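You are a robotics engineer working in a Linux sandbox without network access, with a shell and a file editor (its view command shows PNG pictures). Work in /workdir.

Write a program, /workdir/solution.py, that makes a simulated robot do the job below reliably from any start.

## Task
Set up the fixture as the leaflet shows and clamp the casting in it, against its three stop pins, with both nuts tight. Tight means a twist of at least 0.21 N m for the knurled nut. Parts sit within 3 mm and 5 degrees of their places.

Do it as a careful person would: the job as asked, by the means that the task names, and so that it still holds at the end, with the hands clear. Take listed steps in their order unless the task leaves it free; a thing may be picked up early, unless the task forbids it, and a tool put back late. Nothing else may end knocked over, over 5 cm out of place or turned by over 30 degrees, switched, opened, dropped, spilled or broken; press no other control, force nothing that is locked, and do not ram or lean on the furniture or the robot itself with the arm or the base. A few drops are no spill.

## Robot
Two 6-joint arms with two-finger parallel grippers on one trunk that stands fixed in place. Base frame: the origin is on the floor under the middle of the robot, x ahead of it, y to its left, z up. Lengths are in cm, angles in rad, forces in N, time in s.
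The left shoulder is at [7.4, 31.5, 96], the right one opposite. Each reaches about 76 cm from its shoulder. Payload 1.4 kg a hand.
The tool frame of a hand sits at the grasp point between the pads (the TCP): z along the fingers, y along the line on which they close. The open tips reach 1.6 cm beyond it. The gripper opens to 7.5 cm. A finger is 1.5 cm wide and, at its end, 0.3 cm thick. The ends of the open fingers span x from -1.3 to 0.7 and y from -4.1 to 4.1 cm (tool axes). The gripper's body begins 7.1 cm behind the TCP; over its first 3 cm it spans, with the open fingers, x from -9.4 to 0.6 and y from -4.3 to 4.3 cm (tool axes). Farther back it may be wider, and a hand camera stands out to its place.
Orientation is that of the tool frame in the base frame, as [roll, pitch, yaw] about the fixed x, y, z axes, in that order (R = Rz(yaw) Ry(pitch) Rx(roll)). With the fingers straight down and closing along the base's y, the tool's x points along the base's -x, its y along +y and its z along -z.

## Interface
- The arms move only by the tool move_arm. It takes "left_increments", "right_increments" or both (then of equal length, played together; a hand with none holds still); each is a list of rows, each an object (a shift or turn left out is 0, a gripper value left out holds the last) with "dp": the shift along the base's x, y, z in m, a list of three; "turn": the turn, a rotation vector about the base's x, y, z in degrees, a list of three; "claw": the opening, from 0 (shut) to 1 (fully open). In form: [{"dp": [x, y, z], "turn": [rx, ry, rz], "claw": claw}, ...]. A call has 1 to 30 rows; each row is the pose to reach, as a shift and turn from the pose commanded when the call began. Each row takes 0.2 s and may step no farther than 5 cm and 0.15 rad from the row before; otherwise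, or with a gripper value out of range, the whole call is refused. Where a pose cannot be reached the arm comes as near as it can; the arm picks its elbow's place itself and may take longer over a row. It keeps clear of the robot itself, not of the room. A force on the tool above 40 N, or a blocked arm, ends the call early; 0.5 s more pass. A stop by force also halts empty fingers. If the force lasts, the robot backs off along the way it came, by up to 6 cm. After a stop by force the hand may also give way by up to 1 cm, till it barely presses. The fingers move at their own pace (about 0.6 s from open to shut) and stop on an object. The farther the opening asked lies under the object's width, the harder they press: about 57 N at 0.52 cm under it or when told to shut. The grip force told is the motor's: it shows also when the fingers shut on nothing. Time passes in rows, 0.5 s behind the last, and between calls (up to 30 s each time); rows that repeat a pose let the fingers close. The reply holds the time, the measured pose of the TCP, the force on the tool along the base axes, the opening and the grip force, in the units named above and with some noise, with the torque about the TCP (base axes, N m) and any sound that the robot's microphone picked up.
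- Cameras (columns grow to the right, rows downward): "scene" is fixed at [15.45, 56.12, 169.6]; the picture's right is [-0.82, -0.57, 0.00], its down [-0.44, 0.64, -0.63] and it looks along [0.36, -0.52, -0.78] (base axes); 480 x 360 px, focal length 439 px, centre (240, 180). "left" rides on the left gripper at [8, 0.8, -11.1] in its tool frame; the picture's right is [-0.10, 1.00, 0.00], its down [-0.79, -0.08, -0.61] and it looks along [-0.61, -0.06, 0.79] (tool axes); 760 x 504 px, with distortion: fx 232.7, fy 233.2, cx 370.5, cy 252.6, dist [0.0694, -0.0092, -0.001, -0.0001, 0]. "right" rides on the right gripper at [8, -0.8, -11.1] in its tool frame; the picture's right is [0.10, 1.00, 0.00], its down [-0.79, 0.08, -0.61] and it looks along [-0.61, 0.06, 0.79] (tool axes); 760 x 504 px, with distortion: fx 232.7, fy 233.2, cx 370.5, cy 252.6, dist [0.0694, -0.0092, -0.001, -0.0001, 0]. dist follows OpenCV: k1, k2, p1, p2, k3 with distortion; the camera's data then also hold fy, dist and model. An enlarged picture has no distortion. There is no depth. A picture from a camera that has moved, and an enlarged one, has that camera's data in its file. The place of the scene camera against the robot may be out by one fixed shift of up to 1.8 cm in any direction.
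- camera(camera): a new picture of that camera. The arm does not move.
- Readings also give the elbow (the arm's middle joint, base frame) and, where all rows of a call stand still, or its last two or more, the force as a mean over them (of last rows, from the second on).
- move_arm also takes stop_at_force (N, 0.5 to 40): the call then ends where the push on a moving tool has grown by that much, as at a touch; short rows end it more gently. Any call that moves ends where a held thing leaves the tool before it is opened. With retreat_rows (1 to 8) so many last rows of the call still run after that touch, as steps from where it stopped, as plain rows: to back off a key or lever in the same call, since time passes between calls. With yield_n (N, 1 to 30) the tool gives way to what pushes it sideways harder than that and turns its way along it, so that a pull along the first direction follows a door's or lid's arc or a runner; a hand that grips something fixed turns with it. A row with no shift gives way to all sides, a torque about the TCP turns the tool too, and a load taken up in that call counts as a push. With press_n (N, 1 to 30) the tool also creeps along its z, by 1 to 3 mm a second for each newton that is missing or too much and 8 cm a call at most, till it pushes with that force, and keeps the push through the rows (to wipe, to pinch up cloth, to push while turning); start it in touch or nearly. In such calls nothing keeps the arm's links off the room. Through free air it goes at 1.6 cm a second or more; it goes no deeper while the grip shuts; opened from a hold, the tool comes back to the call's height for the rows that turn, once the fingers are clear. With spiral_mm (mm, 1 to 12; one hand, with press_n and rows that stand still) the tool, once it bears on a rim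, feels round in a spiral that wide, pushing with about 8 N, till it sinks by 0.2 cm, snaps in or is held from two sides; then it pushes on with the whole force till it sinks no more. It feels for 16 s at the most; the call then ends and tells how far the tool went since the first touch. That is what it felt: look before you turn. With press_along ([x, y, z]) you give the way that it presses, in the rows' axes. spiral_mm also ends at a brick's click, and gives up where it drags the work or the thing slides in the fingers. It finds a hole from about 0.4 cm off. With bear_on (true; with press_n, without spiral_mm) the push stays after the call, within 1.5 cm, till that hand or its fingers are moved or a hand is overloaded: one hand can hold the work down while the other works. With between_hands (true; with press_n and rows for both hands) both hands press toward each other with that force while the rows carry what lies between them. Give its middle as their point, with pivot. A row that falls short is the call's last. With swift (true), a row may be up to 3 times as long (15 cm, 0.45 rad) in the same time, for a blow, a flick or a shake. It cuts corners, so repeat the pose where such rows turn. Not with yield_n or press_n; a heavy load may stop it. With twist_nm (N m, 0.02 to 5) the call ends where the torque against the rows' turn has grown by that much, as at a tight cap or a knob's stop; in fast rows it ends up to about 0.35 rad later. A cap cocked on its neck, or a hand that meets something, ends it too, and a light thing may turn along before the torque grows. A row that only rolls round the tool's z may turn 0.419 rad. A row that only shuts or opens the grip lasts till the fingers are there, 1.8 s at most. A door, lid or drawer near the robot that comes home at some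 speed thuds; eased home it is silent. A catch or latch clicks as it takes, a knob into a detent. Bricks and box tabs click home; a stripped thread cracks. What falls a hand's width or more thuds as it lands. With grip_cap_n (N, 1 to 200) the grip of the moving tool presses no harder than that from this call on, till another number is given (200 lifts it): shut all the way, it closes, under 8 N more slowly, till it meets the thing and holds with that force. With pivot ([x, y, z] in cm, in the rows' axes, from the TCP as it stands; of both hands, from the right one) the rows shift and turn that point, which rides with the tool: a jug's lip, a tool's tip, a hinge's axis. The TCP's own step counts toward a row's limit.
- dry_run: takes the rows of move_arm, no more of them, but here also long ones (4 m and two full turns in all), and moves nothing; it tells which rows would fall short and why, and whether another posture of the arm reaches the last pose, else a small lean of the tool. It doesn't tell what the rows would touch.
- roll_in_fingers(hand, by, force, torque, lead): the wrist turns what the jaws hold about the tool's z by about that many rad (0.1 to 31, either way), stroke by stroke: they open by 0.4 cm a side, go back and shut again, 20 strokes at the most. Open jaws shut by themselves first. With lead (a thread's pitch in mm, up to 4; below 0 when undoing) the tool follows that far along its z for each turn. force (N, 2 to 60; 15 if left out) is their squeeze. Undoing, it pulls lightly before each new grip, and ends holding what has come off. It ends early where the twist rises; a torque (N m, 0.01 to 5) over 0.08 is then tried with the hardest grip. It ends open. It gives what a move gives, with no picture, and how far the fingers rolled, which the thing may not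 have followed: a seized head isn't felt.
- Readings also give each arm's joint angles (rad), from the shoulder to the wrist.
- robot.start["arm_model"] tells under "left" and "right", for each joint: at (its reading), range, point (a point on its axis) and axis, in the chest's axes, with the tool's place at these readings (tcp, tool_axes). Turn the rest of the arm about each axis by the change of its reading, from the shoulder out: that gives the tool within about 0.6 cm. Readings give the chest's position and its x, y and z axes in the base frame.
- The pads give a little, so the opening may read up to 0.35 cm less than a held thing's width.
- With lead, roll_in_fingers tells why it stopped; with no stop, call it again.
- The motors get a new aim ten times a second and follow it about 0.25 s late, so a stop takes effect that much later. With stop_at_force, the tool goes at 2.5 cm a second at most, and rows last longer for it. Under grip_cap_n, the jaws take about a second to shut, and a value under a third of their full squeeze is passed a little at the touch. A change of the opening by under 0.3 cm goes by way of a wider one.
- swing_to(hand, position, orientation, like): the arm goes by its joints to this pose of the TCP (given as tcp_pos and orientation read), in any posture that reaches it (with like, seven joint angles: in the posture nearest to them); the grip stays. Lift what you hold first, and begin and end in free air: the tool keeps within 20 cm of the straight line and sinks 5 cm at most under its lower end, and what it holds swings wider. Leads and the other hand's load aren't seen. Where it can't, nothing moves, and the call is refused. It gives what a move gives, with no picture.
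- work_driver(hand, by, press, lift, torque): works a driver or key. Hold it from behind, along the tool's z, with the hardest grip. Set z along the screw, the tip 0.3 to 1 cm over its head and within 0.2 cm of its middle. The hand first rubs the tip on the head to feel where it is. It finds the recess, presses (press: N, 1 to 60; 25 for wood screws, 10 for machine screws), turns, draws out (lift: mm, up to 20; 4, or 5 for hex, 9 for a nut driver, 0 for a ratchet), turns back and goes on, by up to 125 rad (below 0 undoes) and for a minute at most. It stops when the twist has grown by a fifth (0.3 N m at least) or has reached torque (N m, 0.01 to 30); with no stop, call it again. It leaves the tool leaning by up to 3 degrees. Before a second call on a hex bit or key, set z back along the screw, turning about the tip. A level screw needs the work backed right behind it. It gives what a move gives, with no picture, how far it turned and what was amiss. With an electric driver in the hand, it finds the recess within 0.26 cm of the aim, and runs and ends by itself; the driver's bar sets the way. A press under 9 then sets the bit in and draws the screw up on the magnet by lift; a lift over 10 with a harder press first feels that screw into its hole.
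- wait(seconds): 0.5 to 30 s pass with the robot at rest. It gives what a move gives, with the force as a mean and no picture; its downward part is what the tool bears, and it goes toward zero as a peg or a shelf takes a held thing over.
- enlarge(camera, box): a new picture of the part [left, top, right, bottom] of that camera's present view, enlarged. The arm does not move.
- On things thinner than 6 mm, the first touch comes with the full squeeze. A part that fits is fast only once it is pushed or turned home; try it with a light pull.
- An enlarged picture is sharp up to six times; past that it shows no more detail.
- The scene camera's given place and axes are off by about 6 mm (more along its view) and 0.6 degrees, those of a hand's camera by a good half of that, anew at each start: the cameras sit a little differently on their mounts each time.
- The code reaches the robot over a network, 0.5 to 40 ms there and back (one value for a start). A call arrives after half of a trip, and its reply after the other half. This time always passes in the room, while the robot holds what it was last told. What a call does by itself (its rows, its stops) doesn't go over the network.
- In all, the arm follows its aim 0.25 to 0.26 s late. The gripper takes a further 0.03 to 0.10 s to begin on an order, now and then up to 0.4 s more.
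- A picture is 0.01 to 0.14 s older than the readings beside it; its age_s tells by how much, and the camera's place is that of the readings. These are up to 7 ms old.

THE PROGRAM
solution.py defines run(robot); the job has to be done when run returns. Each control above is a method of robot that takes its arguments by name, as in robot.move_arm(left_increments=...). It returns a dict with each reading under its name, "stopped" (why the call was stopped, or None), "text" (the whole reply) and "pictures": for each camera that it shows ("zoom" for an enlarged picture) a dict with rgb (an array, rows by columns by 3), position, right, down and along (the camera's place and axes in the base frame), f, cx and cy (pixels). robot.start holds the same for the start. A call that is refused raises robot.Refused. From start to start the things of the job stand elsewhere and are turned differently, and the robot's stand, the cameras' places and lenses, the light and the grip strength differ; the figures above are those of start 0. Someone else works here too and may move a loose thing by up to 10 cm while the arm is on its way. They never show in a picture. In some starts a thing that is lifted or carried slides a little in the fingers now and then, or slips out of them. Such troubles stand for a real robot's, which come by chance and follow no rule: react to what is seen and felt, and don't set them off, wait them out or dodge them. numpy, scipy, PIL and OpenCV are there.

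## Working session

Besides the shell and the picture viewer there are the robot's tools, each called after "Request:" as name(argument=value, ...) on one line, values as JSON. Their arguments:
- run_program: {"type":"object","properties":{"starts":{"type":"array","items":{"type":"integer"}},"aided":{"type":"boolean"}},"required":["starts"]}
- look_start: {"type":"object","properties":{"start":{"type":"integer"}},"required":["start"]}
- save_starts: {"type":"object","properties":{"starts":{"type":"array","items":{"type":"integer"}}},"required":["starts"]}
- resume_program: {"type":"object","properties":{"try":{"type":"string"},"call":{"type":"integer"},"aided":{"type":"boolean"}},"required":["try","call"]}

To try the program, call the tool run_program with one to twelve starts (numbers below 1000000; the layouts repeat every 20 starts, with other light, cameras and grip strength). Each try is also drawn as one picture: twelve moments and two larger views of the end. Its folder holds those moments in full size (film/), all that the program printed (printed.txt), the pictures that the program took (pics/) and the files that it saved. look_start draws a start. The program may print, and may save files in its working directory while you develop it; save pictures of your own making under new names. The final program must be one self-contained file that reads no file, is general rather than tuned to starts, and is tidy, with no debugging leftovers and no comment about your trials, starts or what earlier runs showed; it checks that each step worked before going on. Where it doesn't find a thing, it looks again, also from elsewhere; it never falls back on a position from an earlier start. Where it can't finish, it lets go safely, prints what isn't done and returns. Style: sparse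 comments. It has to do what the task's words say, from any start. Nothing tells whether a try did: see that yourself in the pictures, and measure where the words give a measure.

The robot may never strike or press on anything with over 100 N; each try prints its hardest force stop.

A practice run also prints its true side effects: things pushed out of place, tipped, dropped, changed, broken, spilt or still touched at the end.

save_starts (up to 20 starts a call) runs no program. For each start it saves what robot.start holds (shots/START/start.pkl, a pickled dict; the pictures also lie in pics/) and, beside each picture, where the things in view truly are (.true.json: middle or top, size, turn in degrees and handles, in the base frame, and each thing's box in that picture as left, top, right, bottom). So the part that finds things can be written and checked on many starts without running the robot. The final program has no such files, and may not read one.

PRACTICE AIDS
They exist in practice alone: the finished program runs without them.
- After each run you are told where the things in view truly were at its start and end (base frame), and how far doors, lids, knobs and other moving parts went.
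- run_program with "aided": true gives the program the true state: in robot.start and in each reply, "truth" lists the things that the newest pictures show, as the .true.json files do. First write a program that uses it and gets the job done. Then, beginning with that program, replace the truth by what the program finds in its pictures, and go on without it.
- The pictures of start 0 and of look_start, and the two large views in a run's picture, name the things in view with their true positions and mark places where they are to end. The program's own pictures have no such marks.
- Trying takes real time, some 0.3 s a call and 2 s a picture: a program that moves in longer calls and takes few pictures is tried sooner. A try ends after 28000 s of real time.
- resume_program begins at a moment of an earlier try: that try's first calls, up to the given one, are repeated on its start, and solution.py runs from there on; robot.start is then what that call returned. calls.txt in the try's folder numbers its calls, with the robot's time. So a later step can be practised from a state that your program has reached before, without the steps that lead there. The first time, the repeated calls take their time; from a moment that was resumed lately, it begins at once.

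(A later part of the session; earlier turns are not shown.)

```bash
cd /workdir; cat src/a_base.py src/b_shapes.py src/c_vision.py
```

```text
"""Sets up the casting fixture as its leaflet shows and clamps the casting in it.

Lengths are in cm. The world frame is the fixture plate's: its origin lies in the middle of the
plate's face, z points up and x runs from the near stud to the far one.
"""
import functools
import itertools

import cv2
import numpy as np
from scipy.optimize import least_squares
from scipy.spatial import ConvexHull
from scipy.spatial.transform import Rotation

X, Y, Z = np.eye(3)


class Trouble(Exception):
    """A step did not work out."""


class Lost(Trouble):
    """The held thing has left the fingers."""


def vec(*values):
    return np.array(values, float)


def unit(v):
    return v / (np.linalg.norm(v, axis=-1, keepdims=True) + 1e-12)


def norm(v):
    return float(np.linalg.norm(v))


def rot(w):
    return cv2.Rodrigues(np.array(w, float))[0]


def rotvec(matrix):
    return Rotation.from_matrix(matrix).as_rotvec()


def frame(*axes):
    return Rotation.from_matrix(np.transpose(axes)).as_matrix()


def yawed(degrees):
    return rot(Z * np.radians(degrees))


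def wrap(degrees):
    return (degrees + 180.0) % 360.0 - 180.0


def bearing(v):
    return float(np.degrees(np.arctan2(v[1], v[0])))


class Pose:
    def __init__(self, p=(0, 0, 0), R=np.eye(3)):
        self.p, self.R = np.array(p, float), R

    def __call__(self, points):
        return np.asarray(points, float) @ self.R.T + self.p

    def __mul__(self, other):
        return Pose(self(other.p), self.R @ other.R)

    def inverse(self):
        return Pose(-self.p @ self.R, self.R.T)

    def moved(self, shift, turn=(0, 0, 0)):
        return Pose(self.p + shift, rot(turn) @ self.R)

    def to(self, other):
        """The shift and turn that lead from this pose to the other."""
        return np.r_[other.p - self.p, rotvec(other.R @ self.R.T)]

    def turned_about(self, point, turn):
        return Pose(point + rot(turn) @ (self.p - point), rot(turn) @ self.R)

    @property
    def yaw(self):
        return bearing(self.R[:, 0])

    @property
    def lean(self):
        return float(np.degrees(np.arccos(np.clip(self.R[2, 2], -1, 1))))
# ---------------------------------------------------------------- shapes

def circle(x, y, radius, count=40):
    angles = np.arange(count) * 2 * np.pi / count
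    return np.c_[x + radius * np.cos(angles), y + radius * np.sin(angles)]


def rounded(corners):
    """A polygon from (x, y, radius) corners."""
    points = []
    for before, corner, after in zip(np.roll(corners, 1, 0), np.array(corners), np.roll(corners, -1, 0)):
        a, b = unit(before[:2] - corner[:2]), unit(after[:2] - corner[:2])
        half = np.arccos(a @ b) / 2
        middle = corner[:2] + unit(a + b) * corner[2] / np.sin(half)
        first, last = (corner[:2] + v * corner[2] / np.tan(half) - middle for v in (a, b))
        points += [middle + corner[2] * unit(first + t * (last - first))
                   for t in np.linspace(0, 1, 7 if corner[2] else 1)]
    return np.array(points)


def rectangle(x0, x1, y0, y1, radius=0.0):
    return rounded([(x0, y0, radius), (x1, y0, radius), (x1, y1, radius), (x0, y1, radius)])


def trace(polygon, height, spacing):
    """Points at even steps round a polygon, with their tangents."""
    sides = np.roll(polygon, -1, 0) - polygon
    lengths = np.linalg.norm(sides, axis=1)
    ends = np.cumsum(lengths)
    count = max(int(ends[-1] / spacing), 14)
    at = (np.arange(count) + 0.5) * ends[-1] / count
    side = np.searchsorted(ends, at)
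    tangents = unit(sides[side])
    points = polygon[side] + tangents * (at - ends[side] + lengths[side])[:, None]
    return np.c_[points, np.full(count, height)], np.c_[tangents, np.zeros(count)]


def segment(a, b, spacing):
    count = max(int(norm(b - a) / spacing), 1)
    return a + (b - a) * ((np.arange(count) + 0.5) / count)[:, None], np.tile(unit(b - a), (count, 1))


def joined(curves):
    curves = list(curves) + [(np.zeros((0, 3)), np.zeros((0, 3)))]
    return np.vstack([c[0] for c in curves]), np.vstack([c[1] for c in curves])


class Region:
    """Signed distances to a polygon with holes."""

    def __init__(self, outline, holes=()):
        self.low = outline.min(0) - 1
        self.cell = max(np.ptp(outline, axis=0).max() / 500, 0.015)
        size = ((outline.max(0) + 1 - self.low) / self.cell).astype(int) + 1
        mask = np.zeros(size[::-1], np.uint8)
        for polygon, value in [(outline, 1)] + [(hole, 0) for hole in holes]:
            cv2.fillPoly(mask, [np.round((polygon - self.low) / self.cell * 16).astype(np.int32)], value, shift=4)
        outside, inside = (cv2.distanceTransform(m, cv2.DIST_L2, 5) for m in (1 - mask, mask))
        self.map = (outside - inside + mask) * self.cell

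    def distance(self, u, v):
        u, v = (u - self.low[0]) / self.cell, (v - self.low[1]) / self.cell
        i, j = np.clip(v, 0, self.map.shape[0] - 1), np.clip(u, 0, self.map.shape[1] - 1)
        return self.map[(i + 0.5).astype(int), (j + 0.5).astype(int)] + np.hypot(i - v, j - u) * self.cell


class Lathe:
    """A solid of revolution from its (radius, height) profile, which runs up the outside."""

    def __init__(self, profile, at=(0, 0)):
        self.profile, self.at = np.array(profile, float), vec(*at, 0)
        bore = self.profile.copy()
        bore[bore[:, 0] == 0, 0] = -1
        self.region = Region(bore)
        radius, low, high = self.profile[:, 0].max(), self.profile[:, 1].min(), self.profile[:, 1].max()
        self.bounds = self.at + vec(-radius, -radius, low), self.at + vec(radius, radius, high)

    def distance(self, points):
        points = points - self.at
        return self.region.distance(np.hypot(points[..., 0], points[..., 1]), points[..., 2])

    def edges(self, eye, spacing):
        curves, eye = [], eye - self.at
        for (r0, z0), (r1, z1) in zip(self.profile, np.roll(self.profile, -1, 0)):
            if r0 > 0:
                curves.append(trace(circle(0, 0, r0, 90), z0, spacing))
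            if r0 > 0 and z1 - z0 > 0.2:
                graze = (r0 + (r1 - r0) / (z1 - z0) * (eye[2] - z0)) / max(norm(eye[:2]), 1e-6)
                for side in (1, -1) if abs(graze) < 0.9 else ():
                    out = yawed(bearing(eye) + side * np.degrees(np.arccos(graze)))[:, 0]
                    curves.append(segment(r0 * out + z0 * Z, r1 * out + z1 * Z, spacing / 2))
        points, tangents = joined(curves)
        return points + self.at, tangents


class Prism:
    def __init__(self, outline, low, high, holes=(), marks=()):
        self.outline, self.low, self.high = np.array(outline, float), low, high
        self.drawn = [self.outline, *holes, *marks]
        self.region = Region(self.outline, holes)
        self.bounds = vec(*self.outline.min(0), low), vec(*self.outline.max(0), high)

    def distance(self, points):
        flat = self.region.distance(points[..., 0], points[..., 1])
        upright = np.maximum(self.low - points[..., 2], points[..., 2] - self.high)
        return np.where((flat > 0) & (upright > 0), np.hypot(flat, upright), np.maximum(flat, upright))

    def edges(self, eye, spacing):
        curves = [trace(polygon, self.high, spacing) for polygon in self.drawn]
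        curves.append(trace(self.outline, self.low, spacing * 1.5))
        sides = unit(np.roll(self.outline, -1, 0) - self.outline)
        for corner, a, b in zip(self.outline, sides, np.roll(sides, 1, 0)):
            if a @ b < 0.6:
                curves.append(segment(vec(*corner, self.low), vec(*corner, self.high), spacing))
        return joined(curves)


class Hull:
    def __init__(self, points):
        self.planes = np.unique(ConvexHull(points).equations.round(4), axis=0)
        self.points, self.bounds = points, (points.min(0), points.max(0))

    def distance(self, points):
        return (points @ self.planes[:, :3].T + self.planes[:, 3]).max(-1)


class Body:
    """Solids at a pose."""

    def __init__(self, solids, pose):
        self.solids, self.pose = solids, pose

    def distance(self, points):
        local = self.pose.inverse()(points)
        return np.min([solid.distance(local) for solid in self.solids], 0)

    def corners(self):
        return self.pose([c for solid in self.solids for c in itertools.product(*zip(*solid.bounds))])

    def wires(self):
        """Points on the body's edges and round its sides."""
        return self.pose(joined(solid.edges(eye, 0.5) for solid in self.solids for eye in (99 * X, 99 * Y))[0])

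    def hides(self, points, eye, margin):
        inverse = self.pose.inverse()
        points = inverse(points)
        rays = inverse(eye) - points
        hidden = np.zeros(len(points), bool)
        for solid in self.solids:
            with np.errstate(divide='ignore', invalid='ignore'):
                a, b = (solid.bounds[0] - 0.3 - points) / rays, (solid.bounds[1] + 0.3 - points) / rays
            near, far = np.minimum(a, b).max(1).clip(0), np.maximum(a, b).min(1).clip(None, 1)
            met = np.flatnonzero((near < far) & ~hidden)
            steps = near[met, None] + (far - near)[met, None] * np.linspace(0, 1, 22) ** 1.5
            hidden[met] = solid.distance(points[met, None] + rays[met, None] * steps[..., None]).min(1) < margin
        return hidden

    def edges(self, eye, spacing, others=(), margin=-0.03):
        """The edges that can be seen from the eye, in the body's own frame."""
        local = self.pose.inverse()(eye)
        points, tangents = joined(solid.edges(local, spacing) for solid in self.solids)
        for body in (self, *others):
            seen = ~body.hides(self.pose(points), eye, -0.025 if body is self else margin)
            points, tangents = points[seen], tangents[seen]
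        return points, tangents
# ---------------------------------------------------------------- pictures

class View:
    """A picture with the pose of its camera (x right, y down, z along)."""

    def __init__(self, picture, pose):
        self.pose = pose
        self.rgb = picture['rgb']
        self.f = vec(picture['f'], picture.get('fy', picture['f']))
        self.centre = vec(picture['cx'], picture['cy']) - 0.5
        self.dist = picture.get('dist')
        self.size = vec(*self.rgb.shape[1::-1])
        self.bright = np.percentile(self.rgb[::4, ::4], 90)
        self.tone = cv2.GaussianBlur(self.rgb.astype(np.float32) + 40, (0, 0), 0.7)

    def project(self, points, pose=None):
        pose = pose or self.pose
        local = (points - pose.p) @ pose.R
        xy = local[..., :2] / np.maximum(local[..., 2:], 0.05)
        if self.dist is not None:
            k1, k2, p1, p2 = self.dist[:4]
            x, y = xy[..., 0], xy[..., 1]
            r = np.minimum(x * x + y * y, 4.5)
            s = 1 + k1 * r + k2 * r * r
            xy = np.stack([x * s + 2 * p1 * x * y + p2 * (r + 2 * x * x),
                           y * s + 2 * p2 * x * y + p1 * (r + 2 * y * y)], -1)
        return xy * self.f + self.centre

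    def rays(self, pixels):
        xy = (np.asarray(pixels, float).reshape(-1, 2) - self.centre) / self.f
        if self.dist is not None:
            xy = cv2.undistortPointsIter(xy[:, None], np.eye(3), np.array(self.dist, float),
                                         None, None, (3, 20, 1e-9))[:, 0]
        return np.c_[xy, np.ones(len(xy))] @ self.pose.R.T

    def on_plane(self, pixels, height):
        rays = self.rays(pixels)
        return self.pose.p + rays * (height - self.pose.p[2]) / np.minimum(rays[:, 2:], -1e-3)

    def scale(self, point):
        """Pixels per cm at a point."""
        return self.f[0] / max((point - self.pose.p) @ self.pose.R[:, 2], 1.0)

    def shows(self, pixels):
        return ((pixels > 2) & (pixels < self.size - 3)).all(-1)

    def colour(self, points):
        pixels = self.project(points)
        pixels = pixels[self.shows(pixels)]
        return np.median(sample(self.rgb, pixels[None])[0], 0) if len(pixels) else None


def sample(image, pixels):
    return cv2.remap(image, pixels.astype(np.float32), None, cv2.INTER_LINEAR,
                     borderMode=cv2.BORDER_REPLICATE)


def edge_field(tone, blur, floor=0.012):
    """Edge directions as doubled angles, of length near 1 on an edge of any contrast."""
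    gx, gy = (cv2.Sobel(np.log(tone), cv2.CV_32F, a, b) / 8 for a, b in ((1, 0), (0, 1)))
    xx, yy, xy = (gx * gx).mean(2), (gy * gy).mean(2), (gx * gy).mean(2)
    field = np.dstack([xx - yy, 2 * xy]) / (xx + yy + floor ** 2)[..., None]
    return cv2.GaussianBlur(field, (0, 0), blur)


def doubled(normals):
    return np.stack([normals[..., 0] ** 2 - normals[..., 1] ** 2,
                     2 * normals[..., 0] * normals[..., 1]], -1)


def image_normals(view, points, tangents, camera=None):
    pixels = view.project(points, camera)
    along = unit(view.project(points + 0.01 * tangents, camera) - pixels)
    return pixels, along[..., ::-1] * vec(-1, 1)


def agreement(view, field, points, tangents, shifts, camera=None):
    """How well an enlarged picture's edges agree with a shape's, for each shift of the shape."""
    camera = camera or view.pose
    lens = camera.R @ np.array([[view.f[0], 0, 0], [0, view.f[1], 0], [*view.centre, 1]])
    u, v, depth = (np.float32(a)[:, None] + np.float32(b)
                   for a, b in zip((shifts @ lens).T, ((points - camera.p) @ lens).T))
    depth = np.maximum(depth, 0.1)
    normals = doubled(image_normals(view, points, tangents, camera)[1])
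    found = cv2.remap(field, u / depth, v / depth, cv2.INTER_NEAREST)
    return found.reshape(len(shifts), -1) @ np.float32(normals).ravel() / len(points)


def edge_offsets(view, pixels, normals, reach, rising):
    """How far along each normal the likeliest edge lies, and how strong it is."""
    steps = np.arange(-np.ceil(reach) - 1, np.ceil(reach) + 1.1, 0.5)
    line = pixels[:, None] + normals[:, None] * steps[:, None]
    side = normals[:, None, ::-1] * vec(-1, 1)
    profile = sum(sample(view.tone, line + k * side) for k in (-1.2, 0, 1.2)) / 3
    change = profile[:, 2:] - profile[:, :-2]
    slope = np.sqrt((change ** 2).mean(2)) * ~(rising[:, None] & (change.sum(2) < 0))
    before, here, after = slope[:, :-2], slope[:, 1:-1], slope[:, 2:]
    steps = steps[2:-2]
    contrast = here / profile[:, 2:-2].mean(2)
    merit = np.sqrt(contrast) * ((here >= before) & (here > after)) * np.exp(-0.7 * (steps / reach) ** 2)
    rows, best = np.arange(len(pixels)), merit.argmax(1)
    a, b, c = before[rows, best], here[rows, best], after[rows, best]
    offsets = steps[best] + np.clip(0.25 * (a - c) / np.minimum(a - 2 * b + c, -1e-9), -0.25, 0.25)
    return offsets, contrast[rows, best] * (merit[rows, best] > 0)


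class Fit:
    def __init__(self, values, spread, support, count):
        self.values, self.spread, self.support, self.count = values, spread, support, count


def fit_edges(view, model, sigma, reaches, start=None, painted=False):
    """Finds the values for which a model's edges lie on the picture's.

    model(values, frozen) gives the edge points, their tangents, the camera's pose and what it
    needs to give the same points again for values nearby. The values' prior is 0 +- sigma.
    Painted edges lie at height 0 and have their bright side to the right.
    """
    sigma = np.asarray(sigma, float)
    values = np.zeros(len(sigma)) if start is None else np.array(start, float)
    spread, support, count = np.diag(sigma ** 2), 0.0, 0
    for reach in reaches:
        points, tangents, camera, frozen = model(values, None)
        pixels, normals = image_normals(view, points, tangents, camera)
        keep = view.shows(pixels)
        if keep.sum() < 12:
            return Fit(values, np.diag(sigma ** 2), 0.0, 0)
        pixels, normals = pixels[keep], normals[keep]
        offsets, strength = edge_offsets(view, pixels, normals, reach, painted & (points[keep, 2] == 0))
        slopes = []
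        for step in np.diag(sigma * 1e-3):
            points, _, camera, _ = model(values + step, frozen)
            slopes.append(((view.project(points[keep], camera) - pixels) * normals).sum(1) * 1e3)
        slopes = np.array(slopes).T
        trust = np.clip((strength - 0.004) / 0.02, 0, 1)
        change, noise = np.zeros(len(sigma)), max(reach / 4, 0.5)
        for width in (4, 2, 1, 1):
            miss = offsets - slopes @ change
            weight = trust / (1 + (miss / (width * noise)) ** 2) ** 2 / (3 * noise) ** 2
            normal = slopes.T @ (slopes * weight[:, None]) + np.eye(len(sigma))
            change = np.linalg.solve(normal, slopes.T @ (weight * offsets) - values / sigma)
        values = values + change * sigma
        spread = np.linalg.inv(normal) * np.outer(sigma, sigma)
        agree = (np.abs(offsets - slopes @ change) < max(1.0, reach / 2.5)) & (strength > 0.009)
        support, count = float(agree.mean()), int(agree.sum())
    return Fit(values, spread, support, count)


def camera_pose(picture):
    return Pose(picture['position'], frame(picture['right'], picture['down'], picture['along']))


def reaches(first):
    """Search widths in pixels, from wide to narrow."""
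    first = float(np.clip(first, 3, 40))
    return [first, *np.geomspace(first, 1.5, 3 + int(np.log2(first / 1.5) * 1.3))]


def fit_body(view, body, pivot, axes, sigma, others, reach):
    """Fits a body's pose: a shift along the given axes and a turn about them, through the pivot."""
    start = body.pose
    spacing = float(np.clip(4 / view.scale(pivot), 0.08, 0.4))

    def posed(values):
        return start.turned_about(pivot, axes @ values[3:]).moved(axes @ values[:3])

    def model(values, frozen):
        pose = posed(values)
        frozen = frozen or Body(body.solids, pose).edges(view.pose.p, spacing, others, 0.08)
        return pose(frozen[0]), frozen[1] @ pose.R.T, view.pose, frozen

    fit = fit_edges(view, model, sigma, reaches(reach * view.scale(pivot)))
    fit.pose = posed(fit.values)
    return fit


def likely_poses(view, solids, middle, half, turns, step, others=()):
    """Scored poses of a shape within a square round a point, the best first."""
    field = edge_field(view.tone, max(0.55 * step * view.scale(middle), 0.7))
    tiles = int(np.ceil(half / (25 * step)))
    steps = np.arange(-half / tiles, half / tiles + step / 2, step)
    grid = np.stack(np.meshgrid(steps, steps, [0]), -1).reshape(-1, 3)
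    found = []
    for tile in itertools.product(*[np.linspace(-half, half, 2 * tiles + 1)[1::2]] * 2, [0]):
        if not view.shows(view.project(middle + tile + grid[::7])).any():
            continue
        for turn in turns:
            pose = Pose(middle + tile, turn)
            points, tangents = Body(solids, pose).edges(view.pose.p, 3 * step, others)
            if len(points) < 10:
                continue
            some = np.linspace(0, len(points) - 1, min(len(points), 90)).astype(int)
            scores = agreement(view, field, pose(points[some]), tangents[some] @ turn.T, grid)
            square = scores.reshape(len(steps), -1)
            peaks = np.flatnonzero((square == cv2.dilate(square, np.ones((7, 7)))) & (square > 0.12))
            found += [(float(scores[k]), pose.moved(grid[k])) for k in peaks]
    return sorted(found, key=lambda entry: -entry[0])
```

```bash
cd /workdir; cat src/d_parts.py src/e_arm.py
```

```text
# ---------------------------------------------------------------- the fixture and its parts

BENCH = -2.0
HOLES = {'rest pad': [(3.9, 3.5), (0.0, -6.0), (-3.9, 3.5)],
         'stop pin': [(5.785, -5.5), (5.785, 7.2), (-2.0, -9.28)],
         'heel post': [(9.8, 3.5), (-9.8, 3.5)]}
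PAINT = {'rest pad': (230, 190, 60), 'stop pin': (235, 235, 235), 'heel post': (200, 50, 50)}
RING = (0.935, 1.26)
LABEL = rectangle(-10.8, -9.2, -8.0, -1.0)
STUDS = [(7.0, 3.5), (-7.0, 3.5)]
STUD_TOP = 6.35
SPIGOT = 1.4
PLATE = Body([Prism(rectangle(-11.93, 11.93, -12.44, 12.44), BENCH, 0, marks=[
    LABEL[::-1], *(circle(x, y, radius)[::way] for holes in HOLES.values() for x, y in holes
                   for radius, way in zip(RING, (1, -1)))])], Pose())
STUD = [Lathe([(0, 0), (0.39, 0), (0.39, STUD_TOP - 0.15), (0.245, STUD_TOP), (0, STUD_TOP)])]
BOLT = [Lathe([(0, 0), (0.7, 0), (0.7, 0.8), (0, 0.8)])]
BOLTS = list(itertools.product((-10.4, 10.4), (-10.9, 10.9)))


def rectified(view, middle, steps):
    return sample(view.rgb, view.project(middle + np.stack(np.meshgrid(steps, steps, [0]), -1)[:, :, 0]))


def spot_rings(view, plate):
    """The painted rings found near where the plate's pose puts them, and their pixels."""
    radii = np.hypot(*np.meshgrid(*[np.arange(-9, 10) / 6] * 2))
    pattern = np.exp(-((radii - np.mean(RING)) / 0.25) ** 2).astype(np.float32)
    rings, pixels = [], []
    for ring in np.c_[np.vstack(list(HOLES.values())), np.zeros(8)]:
        flat = rectified(view, plate(ring), np.arange(-20, 21) / 6).max(2).astype(np.float32)
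        _, score, _, peak = cv2.minMaxLoc(cv2.matchTemplate(flat, pattern, cv2.TM_CCOEFF_NORMED))
        if score > 0.55:
            rings.append(ring)
            pixels.append(view.project(plate(ring) + vec(peak[0] - 11, peak[1] - 11, 0) / 6))
    return np.array(rings), np.array(pixels)


def spot_plate(view, middle, half, yaws):
    """The plate's likeliest pose near a point, from the picture rectified to the plate's height."""
    def detail(image):
        image = image.astype(np.float32)
        return cv2.GaussianBlur(image, (0, 0), 1.3) - cv2.GaussianBlur(image, (0, 0), 4)

    steps = np.arange(-half - 18, half + 18, 1 / 3)
    flat = detail(rectified(view, middle, steps))
    paint = [(PLATE.solids[0].outline, (50, 50, 50)), (LABEL, (220, 220, 220))]
    for name, holes in HOLES.items():
        paint += [(circle(x, y, r), c) for x, y in holes for r, c in ((RING[1], PAINT[name]), (RING[0], (50, 50, 50)))]
    best = []
    for yaw in yaws:
        drawing = np.full((432, 432, 3), 120, np.uint8)
        for polygon, colour in paint:
            cv2.fillPoly(drawing, [np.int32((polygon @ yawed(yaw)[:2, :2].T + 18) * 12 + 2)], colour)
        pattern = detail(cv2.resize(drawing, (108, 108), interpolation=cv2.INTER_AREA))
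        _, score, _, (i, j) = cv2.minMaxLoc(cv2.matchTemplate(flat, pattern, cv2.TM_CCOEFF_NORMED))
        best.append((score, yaw, i, j))
    score, yaw, i, j = max(best)
    return score, Pose(middle + vec(steps[i] + 18, steps[j] + 18, 0), yawed(yaw))


class Kind:
    """A kind of part. Its origin lies in the face that it rests on, at the place it is held by."""

    def __init__(self, name, solids, tint, spots, width, grip, rests, turns=(0,), weight=0.0, balance=(0, 0, 0)):
        self.name, self.solids, self.tint, self.spots = name, solids, tint, np.array(spots, float)
        self.width, self.grip, self.rests, self.turns = width, grip, rests, turns
        self.weight, self.balance = weight, vec(*balance)
        self.round = len(turns) == 1
        corners = Body(solids, Pose()).corners()
        self.low, self.high = corners[:, 2].min(), corners[:, 2].max()
        self.size = np.ptp(corners, axis=0).max()
        self.frame = 0.6 * self.size + (5 if tint == 'black' else 0)

    def shows_in(self, view, pose):
        """Whether the picture has this kind's colour where the pose puts it."""
        colour = view.colour(pose(self.spots))
        if colour is None:
            return False
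        red, green, blue = colour + 8.0
        tints = {'red': np.log(red / green) / 0.64, 'blue': np.log(blue / red) / 0.44,
                 'yellow': np.log(min(red, green) / blue) / 0.37}
        if self.tint in tints:
            return tints[self.tint] > 0.5
        return max(tints.values()) < 1 and (self.tint == 'grey' or colour.mean() < 0.6 * view.bright)


def peg(*profile):
    return [Lathe([(0, -SPIGOT), (0.36, -SPIGOT), (0.485, 0.15 - SPIGOT), (0.485, 0), *profile])]


def ring_of(radius, height):
    return np.c_[circle(0, 0, radius, 12), np.full(12, height)]


def slot(x):
    return rounded([(x - 0.7, 4.7, 0.69), (x + 0.7, 4.7, 0.69), (x + 0.7, 10.32, 0.3), (x - 0.7, 10.32, 0.3)])


BOSS = vec(0, -4.92, 0)
PAD = Kind('rest pad', peg((0.9, 0), (0.9, 1.38), (0, 1.38)),
           'yellow', ring_of(0.4, 0.8), 1.8, 0.45, [0.0])
PIN = Kind('stop pin', peg((0.7, 0), (0.7, 3.54), (0.37, 4.0), (0, 4.0)),
           'grey', ring_of(0.4, 2.0), 1.4, 1.9, [0.0])
POST = Kind('heel post', peg((0.9, 0), (0.9, 2.97), (0.3, 2.97), (0.3, 3.46), (0.18, 3.6), (0, 3.6)),
            'red', ring_of(0.4, 1.5), 1.8, 1.3, [0.0])
WASHER = Kind('washer', [Lathe([(0.46, 0), (1.15, 0), (1.15, 0.58), (0.48, 0.58)])],
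              'grey', ring_of(0.8, 0.6), 2.3, 0.05, [-0.2, BENCH + 0.8])
NUT = Kind('knurled nut', [Lathe([(0.44, 0), (1.0, 0), (1.0, 0.65), (1.48, 0.65), (1.48, 1.78), (0.46, 1.78)])],
           'black', ring_of(0.9, 1.8), 3.0, 0.65, [BENCH])
STRAP = Kind('strap', [Prism([(3.85, -1.1), (3.85, 1.1), (-2.25, 1.1), (-3.85, 0.6), (-3.85, -0.6), (-2.25, -1.1)],
                             0, 1.2, [circle(0, 0, 0.5), circle(2.85, 0, 0.42)])],
             'blue', ring_of(0.8, 1.2), 2.2, 0.35, [-0.4], range(-24, 25, 8))
CASTING = Kind('casting', [
    Prism(rounded([(-5, -8.5, 1.4), (5, -8.5, 1.4), (5, 8.5, 1.3), (1.77, 8.5, 0.7), (0.72, 6.6, 0),
                   (-5, 6.01, 0.4)]) - BOSS[:2], 0, 1.58, [slot(2.01), slot(-2.01)]),
    Lathe([(0.9, 1.58), (2.25, 1.58), (1.96, 4.6), (0.95, 4.6)])],
    'grey', ring_of(3.0, 1.6), 4.3, 2.4, [BENCH], range(-20, 21, 5), 6.7, (0.15, 3.6, 1.1))


class Thing(Body):
    def __init__(self, kind, pose):
        super().__init__(kind.solids, pose)
        self.kind = kind

    @property
    def middle(self):
        return self.corners().mean(0)

    def overlaps(self, other, view):
        """Whether two finds fill the same space or the same spot of a picture."""
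        return (min(a.distance(b.pose(b.kind.spots)).min() for a, b in ((self, other), (other, self))) < 0.15
                or norm(view.project(self.middle) - view.project(other.middle)) < 0.6 * view.scale(self.middle))


# ---------------------------------------------------------------- the hand

OPENING = 7.5
PINCH = vec(0.2, 0, 1.6)
DOWN = np.diag([-1.0, 1.0, -1.0])
FINGER = [(1.6, -0.55, 0.5, 0.28), (-1.18, -3.1, 0.55, 0.75), (-3.8, -5.9, 0.55, 1.83), (-6.5, -9.4, 0.6, 3.0)]
FINGER_EDGES = [((0.452, 0, 1.603), (-0.8, -0.039, 1.327), 8), ((-0.8, -0.039, 1.327), (-3.44, 0.087, -1.67), 22),
                ((0.452, 0, 1.603), (0.52, 0.265, 1.618), 4), ((0.52, 0.265, 1.618), (0.538, 0.744, -1.176), 18),
                ((0.538, 0.744, -1.176), (0.554, 1.827, -3.82), 22)]


def box(low, high):
    return Hull(np.array(list(itertools.product(*zip(low, high))), float))


@functools.lru_cache
def hand_solids(opening):
    fingers = [Hull(np.array([(x, side * (opening / 2 + y), z) for z, back, front, thick in FINGER[k:k + 2]
                              for x in (back, front) for y in (0, thick)]))
               for side in (1, -1) for k in range(3)]
    return fingers + [box((-9.4, -4.5, -18), (0.6, 4.5, -6.5))]


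def finger_edges(opening):
    return joined((mirror * (np.linspace(a, b, count + 6)[3:-3] + Y * opening / 2),
                   np.tile(mirror * unit(np.subtract(b, a)), (count, 1)))
                  for mirror in (vec(1, 1, 1), vec(1, -1, 1)) for a, b, count in FINGER_EDGES)


def attitude(heading, tilt):
    """The tool's axes with the fingers pointing down and, by the tilt, toward the heading."""
    return yawed(heading) @ rot(-Y * np.radians(tilt)) @ DOWN


def pinching(point, heading, tilt):
    return Pose(point, attitude(heading, tilt)) * Pose(-PINCH)
# ---------------------------------------------------------------- the arms

JOINTS = [0, 1, 3, 4, 5, 6]
STIFFNESS = vec(80, 80, 80, 20, 10, 10) * 100
FRICTION = np.radians([0.28, 0.8, 0.45, 0.42, 0.38, 0.32])
SCATTER = np.radians([0.08, 0.16, 0.35, 0.26, 0.11, 0.07])
BACKLASH = np.radians([0.155, 0, 0, 0, 0, 0])
ELBOW_BENT = 0.72  # a straighter arm sways in a way that the readings do not show


class Chain:
    """An arm's six joints, from the robot's own model."""

    def __init__(self, model, chest):
        self.home = np.array(model['at'])[JOINTS]
        self.low, self.high = np.array(model['range'])[JOINTS].T + vec(0.07, -0.07)[:, None]
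        self.low[2] = ELBOW_BENT
        self.points = chest(np.array(model['point'])[JOINTS])
        self.axes = unit(np.array(model['axis'])[JOINTS]) @ chest.R.T
        self.tool = chest * Pose(model['tcp'], frame(*model['tool_axes']))

    def forward(self, angles):
        """The tool's pose and its Jacobian."""
        link, axes, points = Pose(), np.zeros((6, 3)), np.zeros((6, 3))
        for k, turn in enumerate(self.axes * (angles - self.home)[:, None]):
            axes[k], points[k] = link.R @ self.axes[k], link(self.points[k])
            matrix = rot(turn)
            link = link * Pose(self.points[k] - matrix @ self.points[k], matrix)
        pose = link * self.tool
        return pose, np.vstack([np.cross(axes, pose.p - points).T, axes.T])

    def solve(self, goal, angles):
        """The joint angles nearest to a pose, and what they miss it by. The place counts most."""
        weights = vec(1, 1, 1, 6, 6, 6)
        for _ in range(40):
            pose, jacobian = self.forward(angles)
            miss, jacobian = pose.to(goal) * weights, jacobian * weights[:, None]
            free = np.ones(6)
            for _ in range(2):
                used = jacobian * free
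                step = np.linalg.solve(used.T @ used + 0.3 * np.eye(6), used.T @ miss)
                free *= ~((angles <= self.low) & (step < 0) | (angles >= self.high) & (step > 0))
                if free.all():
                    break
            if np.abs(step).max() < 2e-5:
                break
            angles = np.clip(angles + step / max(1, np.abs(step).max() / 0.3), self.low, self.high)
        return angles, norm(miss)


class Friction:
    """How far each joint's aim has to lead it before it moves: a middle and a half width."""

    def __init__(self):
        self.state = np.c_[np.zeros(6), FRICTION]
        self.spread = np.diag([0.3, 0.3]) ** 2 * FRICTION[:, None, None] ** 2

    def lead(self, way):
        return self.state[:, 0] + way * self.state[:, 1]

    def learn(self, way, lead, travel):
        drift = np.diag([0.03 ** 2 + 0.15 ** 2 * travel, 0.02 ** 2 + 0.08 ** 2 * travel])
        self.spread += drift * FRICTION[:, None, None] ** 2
        for k in np.flatnonzero(way):
            row = vec(1, way[k])
            gain = self.spread[k] @ row / (row @ self.spread[k] @ row + (1.2 * SCATTER[k]) ** 2)
            self.state[k] += gain * np.clip(lead[k] - row @ self.state[k], -3 * SCATTER[k], 3 * SCATTER[k])
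            self.spread[k] -= np.outer(gain, row @ self.spread[k])
        self.state[:, 1] = np.clip(self.state[:, 1], 0.5 * FRICTION, 2.5 * FRICTION)


class Arm:
    """Moves an arm in the plate's frame. Pictures of the plate correct what the motors read."""

    def __init__(self, robot, side, base):
        start = robot.start
        self.robot, self.side, self.base = robot, side, base
        self.sign = 1 if side == 'left' else -1
        self.chain = Chain(start['arm_model'][side], Pose(start['chest position'], frame(*start['chest axes'])))
        self.reading = start
        self.motors = self.read_motors()
        self.aim, self.lag, self.adrift = self.motors.copy(), np.zeros(6), True
        self.friction = Friction()
        self.opening = OPENING
        self.lens = start['pictures'][side]
        self.mount = self.read_pose().inverse() * camera_pose(self.lens)
        self.casing = [box(vec(7.6, 0.8 * self.sign - 1.4, -13.6), vec(10.5, 0.8 * self.sign + 1.4, -10.7)),
                       box(vec(0, 0.8 * self.sign - 0.7, -16), vec(9.5, 0.8 * self.sign + 0.7, -12))]
        # Errors: six joint offsets, six sags, then the shift and turn of the base.
        self.errors = np.zeros(12)
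        self.spread = np.diag(np.r_[np.radians([0.5, 0.7, 0.7, 2, 2, 2, 0.01, 0.8, 0.8, 1.5, 1.5, 1.5]),
                                    1.5, 1.5, 1.5, np.radians([0.3, 0.3, 2])] ** 2)
        self.held, self.in_hand, self.load = None, None, 0.0

    def read(self, name):
        return np.array(self.reading[f'{self.side}_{name}'], float)

    def read_pose(self):
        return Pose(self.read('tcp_pos'), Rotation.from_euler('xyz', self.read('orientation')).as_matrix())

    def read_motors(self):
        """The joint angles, refined by the tool's place, which is told with more digits."""
        angles = self.read('joint angles')[JOINTS]
        pose, jacobian = self.chain.forward(angles)
        slopes = jacobian[:3]
        return angles + slopes.T @ np.linalg.solve(slopes @ slopes.T + 400 * np.eye(3), self.read('tcp_pos') - pose.p)

    def error_terms(self, angles):
        return np.c_[np.eye(6), np.diag(self.chain.forward(angles)[1][2] / vec(50, 50, 50, 20, 20, 20))]

    @property
    def angles(self):
        return self.motors + self.lag + self.error_terms(self.motors) @ self.errors

    @property
    def pose(self):
        return self.base * self.chain.forward(self.angles)[0]

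    def jacobian(self, point, angles=None):
        """How the joints shift and turn a point of the tool's frame."""
        pose, jacobian = self.chain.forward(self.angles if angles is None else angles)
        shift, turn = self.base.R @ jacobian[:3], self.base.R @ jacobian[3:]
        return np.vstack([shift + np.cross(turn.T, self.base.R @ pose.R @ point).T, turn])

    def hand(self, pose=None, opening=None):
        opening = float(self.read('gripper_width')) if opening is None else opening
        return Body(hand_solids(round(opening, 1)) + self.casing, pose or self.pose)

    def solve(self, goal, start=None):
        return self.chain.solve(self.base.inverse() * goal, self.angles if start is None else start)

    def facing(self, point):
        """The heading from the shoulder to a point."""
        return bearing(point - self.base(self.chain.points[0]))

    # -- pictures

    def look(self, point=None, half_width=None):
        """A picture, enlarged round a point if one is given."""
        camera = self.pose * self.mount
        if point is None:
            return View(self.robot.camera(camera=self.side)['pictures'][self.side], camera)
        whole = View(self.lens, camera)
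        half = np.clip(half_width * whole.scale(point), whole.size[0] / 12, 300) * whole.size / whole.size[0]
        middle = np.clip(whole.project(point), half, whole.size - half)
        picture = self.robot.enlarge(camera=self.side, box=[round(v) for v in (*middle - half, *middle + half)])
        return View(picture['pictures']['zoom'], camera)

    def doubt(self, camera):
        """How the errors move the camera, and the spread of its pose."""
        lever = np.cross(np.eye(3), camera.p - self.base.p).T
        slopes = np.c_[self.jacobian(self.mount.p) @ self.error_terms(self.motors),
                       np.block([[np.eye(3), lever], [np.zeros((3, 3)), np.eye(3)]])]
        return slopes, slopes @ self.spread @ slopes.T + np.diag([0.005] * 3 + [0.0003] * 3) ** 2

    def correct(self, camera, change, remaining):
        """Takes in a measured change to the camera's pose, with the spread that remains."""
        slopes, spread = self.doubt(camera)
        gain = self.spread @ slopes.T @ np.linalg.inv(spread)
        self.spread -= gain @ (spread - remaining) @ gain.T
        update = gain @ change
        self.errors += update[:12]
        self.base = self.base.moved(update[12:15], update[15:])

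    def unsettle(self, degrees):
        self.spread[:6, :6] += np.diag(np.radians(degrees * vec(0.4, 0.4, 0.4, 1, 1, 1)) ** 2)

    # -- motion

    def take_reading(self, reading):
        self.reading = reading
        moved = self.read_motors() - self.motors
        self.motors = self.motors + moved
        self.lag = np.clip(self.lag - moved, -BACKLASH, BACKLASH)
        self.unsettle(0.03 + 0.6 * np.sqrt(norm(moved)) * min(1, 10 * norm(moved)))

    def anchor(self):
        """Commands the present pose outright, so that later increments start from a known pose."""
        aim = self.motors + self.friction.lead(0) + self.bearing_lead(self.angles, None)
        pose = self.chain.forward(aim)[0]
        try:
            self.take_reading(self.robot.swing_to(hand=self.side, position=list(pose.p), like=list(np.insert(aim, 2, 0)),
                                                  orientation=list(Rotation.from_matrix(pose.R).as_euler('xyz'))))
            self.aim, self.adrift = aim, False
        except self.robot.Refused:
            pass

    def send(self, aims, opening=None, **options):
        aims = self.spaced(aims)
        if opening is not None:
            self.opening, aims = opening, [self.aim] + aims
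        for first in range(0, len(aims), 30):
            start, rows = self.chain.forward(self.aim)[0], []
            for self.aim in aims[first:first + 30]:
                change = start.to(self.chain.forward(self.aim)[0])
                rows.append({'dp': list(change[:3] / 100), 'turn': list(np.degrees(change[3:])),
                             'claw': float(np.clip(self.opening / OPENING, 0, 1))})
            self.take_reading(self.robot.move_arm(**{f'{self.side}_increments': rows}, **options))
            if self.reading['stopped']:
                self.aim, self.adrift = self.motors + self.friction.lead(0), True
            if self.held and self.read('gripper_width') < self.held.kind.width - 0.9:
                raise Lost(f'the {self.held.kind.name} has slipped out of the fingers')
            if self.reading['stopped']:
                return False
        return True

    def bearing_lead(self, angles, push):
        """The lead that carries the load and makes a push: a point of the tool's frame and its wrench."""
        torque = np.zeros(6)
        if self.load:
            torque += self.jacobian(self.in_hand(self.held.kind.balance), angles)[2] * self.load
        if push:
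            torque += self.jacobian(push[0], angles).T @ np.pad(push[1], (0, 6 - len(push[1])))
        return torque / STIFFNESS

    def drive(self, path, touching=False, push=None, opening=None, **options):
        """Leads the joints along a path of angles, with friction and backlash taken up ahead."""
        before, start, lag, way, aims = self.angles, self.motors, self.lag, np.zeros(6), []
        offset = self.error_terms(self.motors) @ self.errors
        for angles in path:
            way = np.clip(way + (angles - before) / (0.6 * SCATTER), -1, 1)
            lag = np.where(np.abs(way) == 1, -way * BACKLASH, lag)
            offset = self.error_terms(angles - offset) @ self.errors
            before, bearing_lead = angles, self.bearing_lead(angles, push)
            aims.append(angles - offset - lag + self.friction.lead(way) + bearing_lead)
        if not self.send(aims + aims[-1:], opening, **options):
            return False
        if not touching and not push:
            slid = (np.abs(way) == 1) & ((np.abs(self.motors - start) > 0.5 * SCATTER) | (np.abs(path[-1] - self.angles) > SCATTER))
            self.friction.learn(way * slid, self.aim - self.motors - bearing_lead, norm(self.motors - start))
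        return True

    def relax(self, opening=None):
        """Takes all push off the tool where it stands."""
        self.drive([self.angles], touching=True, opening=opening)

    def wiggle(self, push, degrees):
        """Rocks the wrist round in a small circle while pushing."""
        middle = self.motors + self.friction.lead(vec(0, 1, 0, 0, 0, 0)) + self.bearing_lead(self.angles, push)
        size = self.friction.state[:, 1] + np.radians(degrees) * vec(0, 0, 0, 1, 1.6, 0)
        self.send([middle + size * vec(0, 0, 0, np.cos(angle), np.sin(angle), 0)
                   for angle in np.arange(7) * np.pi / 3] + [middle])

    def spaced(self, aims):
        result = [self.aim]
        for aim in aims:
            change = self.chain.forward(result[-1])[0].to(self.chain.forward(aim)[0])
            result += list(np.linspace(result[-1], aim, 2 + int(max(norm(change[:3]) / 4, norm(change[3:]) / 0.145)))[1:])
        return result[1:]

    def line(self, goal, step=1.5, start=None):
        """Joint angles along a straight line."""
        path = [self.angles if start is None else start]
        first = self.base * self.chain.forward(path[0])[0]
        change = first.to(goal)
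        count = 1 + int(max(norm(change[:3]) / step, norm(change[3:]) / 0.1))
        for share in np.arange(1, count + 1) / count:
            path.append(self.solve(first.moved(share * change[:3], share * change[3:]), path[-1])[0])
        return path[1:]

    def go(self, goal, step=1.5, **options):
        return self.drive(self.line(goal, step), **options)

    def route(self, goal, height):
        """Joint angles that lead up to a height, across and down to a goal."""
        here = self.pose
        up = self.line(here.moved(Z * max(height - here.p[2], 0)), 2.5)
        over = self.solve(goal.moved(Z * max(height - goal.p[2], 0)), up[-1])[0]
        across = np.linspace(up[-1], over, 2 + int(max(np.abs(over - up[-1]) * vec(16, 16, 12, 10, 10, 10))))
        return up + list(across[1:]) + self.line(goal, 2.0, over)

    def travel(self, goal, height, opening=None):
        for _ in range(3):
            if self.adrift:
                if self.pose.p[2] < height:
                    self.go(self.pose.moved((height - self.pose.p[2]) * Z), touching=True)
                self.anchor()
            if self.drive(self.route(goal, height), opening=opening):
                return
        raise Trouble(f'the {self.side} arm is blocked')

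    def follow(self, poses, **options):
        path = [self.angles]
        for pose in poses:
            path.append(self.solve(pose, path[-1])[0])
        return self.drive(path[1:], **options)

    def twist(self, point):
        """The torque that the tool feels about the upright through a point, in N m."""
        lever = (self.pose.p - point) / 100
        return float(self.read('torque')[2] + np.cross(lever, self.base.R @ self.read('wrist_force'))[2])

    def miss(self, goal, point):
        here = self.pose
        return np.r_[goal(point) - here(point), here.to(goal)[3:]]

    def nudge(self, goal, point, tolerance):
        """One fine step toward a pose, by the joints that make it most surely.

        The tolerance holds for the shift of a point of the tool's frame and for the turn.
        """
        miss, jacobian = self.miss(goal, point) / tolerance, self.jacobian(point) / tolerance[:, None]
        leverage = np.linalg.norm(jacobian, axis=0)
        options = []
        for free in itertools.product((0, 1), repeat=6):
            used = jacobian * free
            step = np.linalg.solve(used.T @ used + np.diag((0.1 * leverage) ** 2), used.T @ miss)
            doubt = np.hypot(0.6 * SCATTER + 0.3 * BACKLASH, 0.1 * step) * free
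            options.append((norm(used @ step - miss) ** 2 + norm(leverage * doubt) ** 2, free, step))
        _, free, step = min(options)
        return any(free) and self.drive([self.angles + step])

    def settle(self, goal, point, tolerance):
        for slack in np.geomspace(1, 2, 14):
            miss = self.miss(goal, point) / tolerance / slack
            if norm(miss[:2]) < 1.2 and np.abs(miss[2:]).max() < 1.5 or not self.nudge(goal, point, tolerance):
                break

    def grip(self, opening, **options):
        self.send([self.aim], opening, **options)
        return float(self.read('gripper_width'))
```

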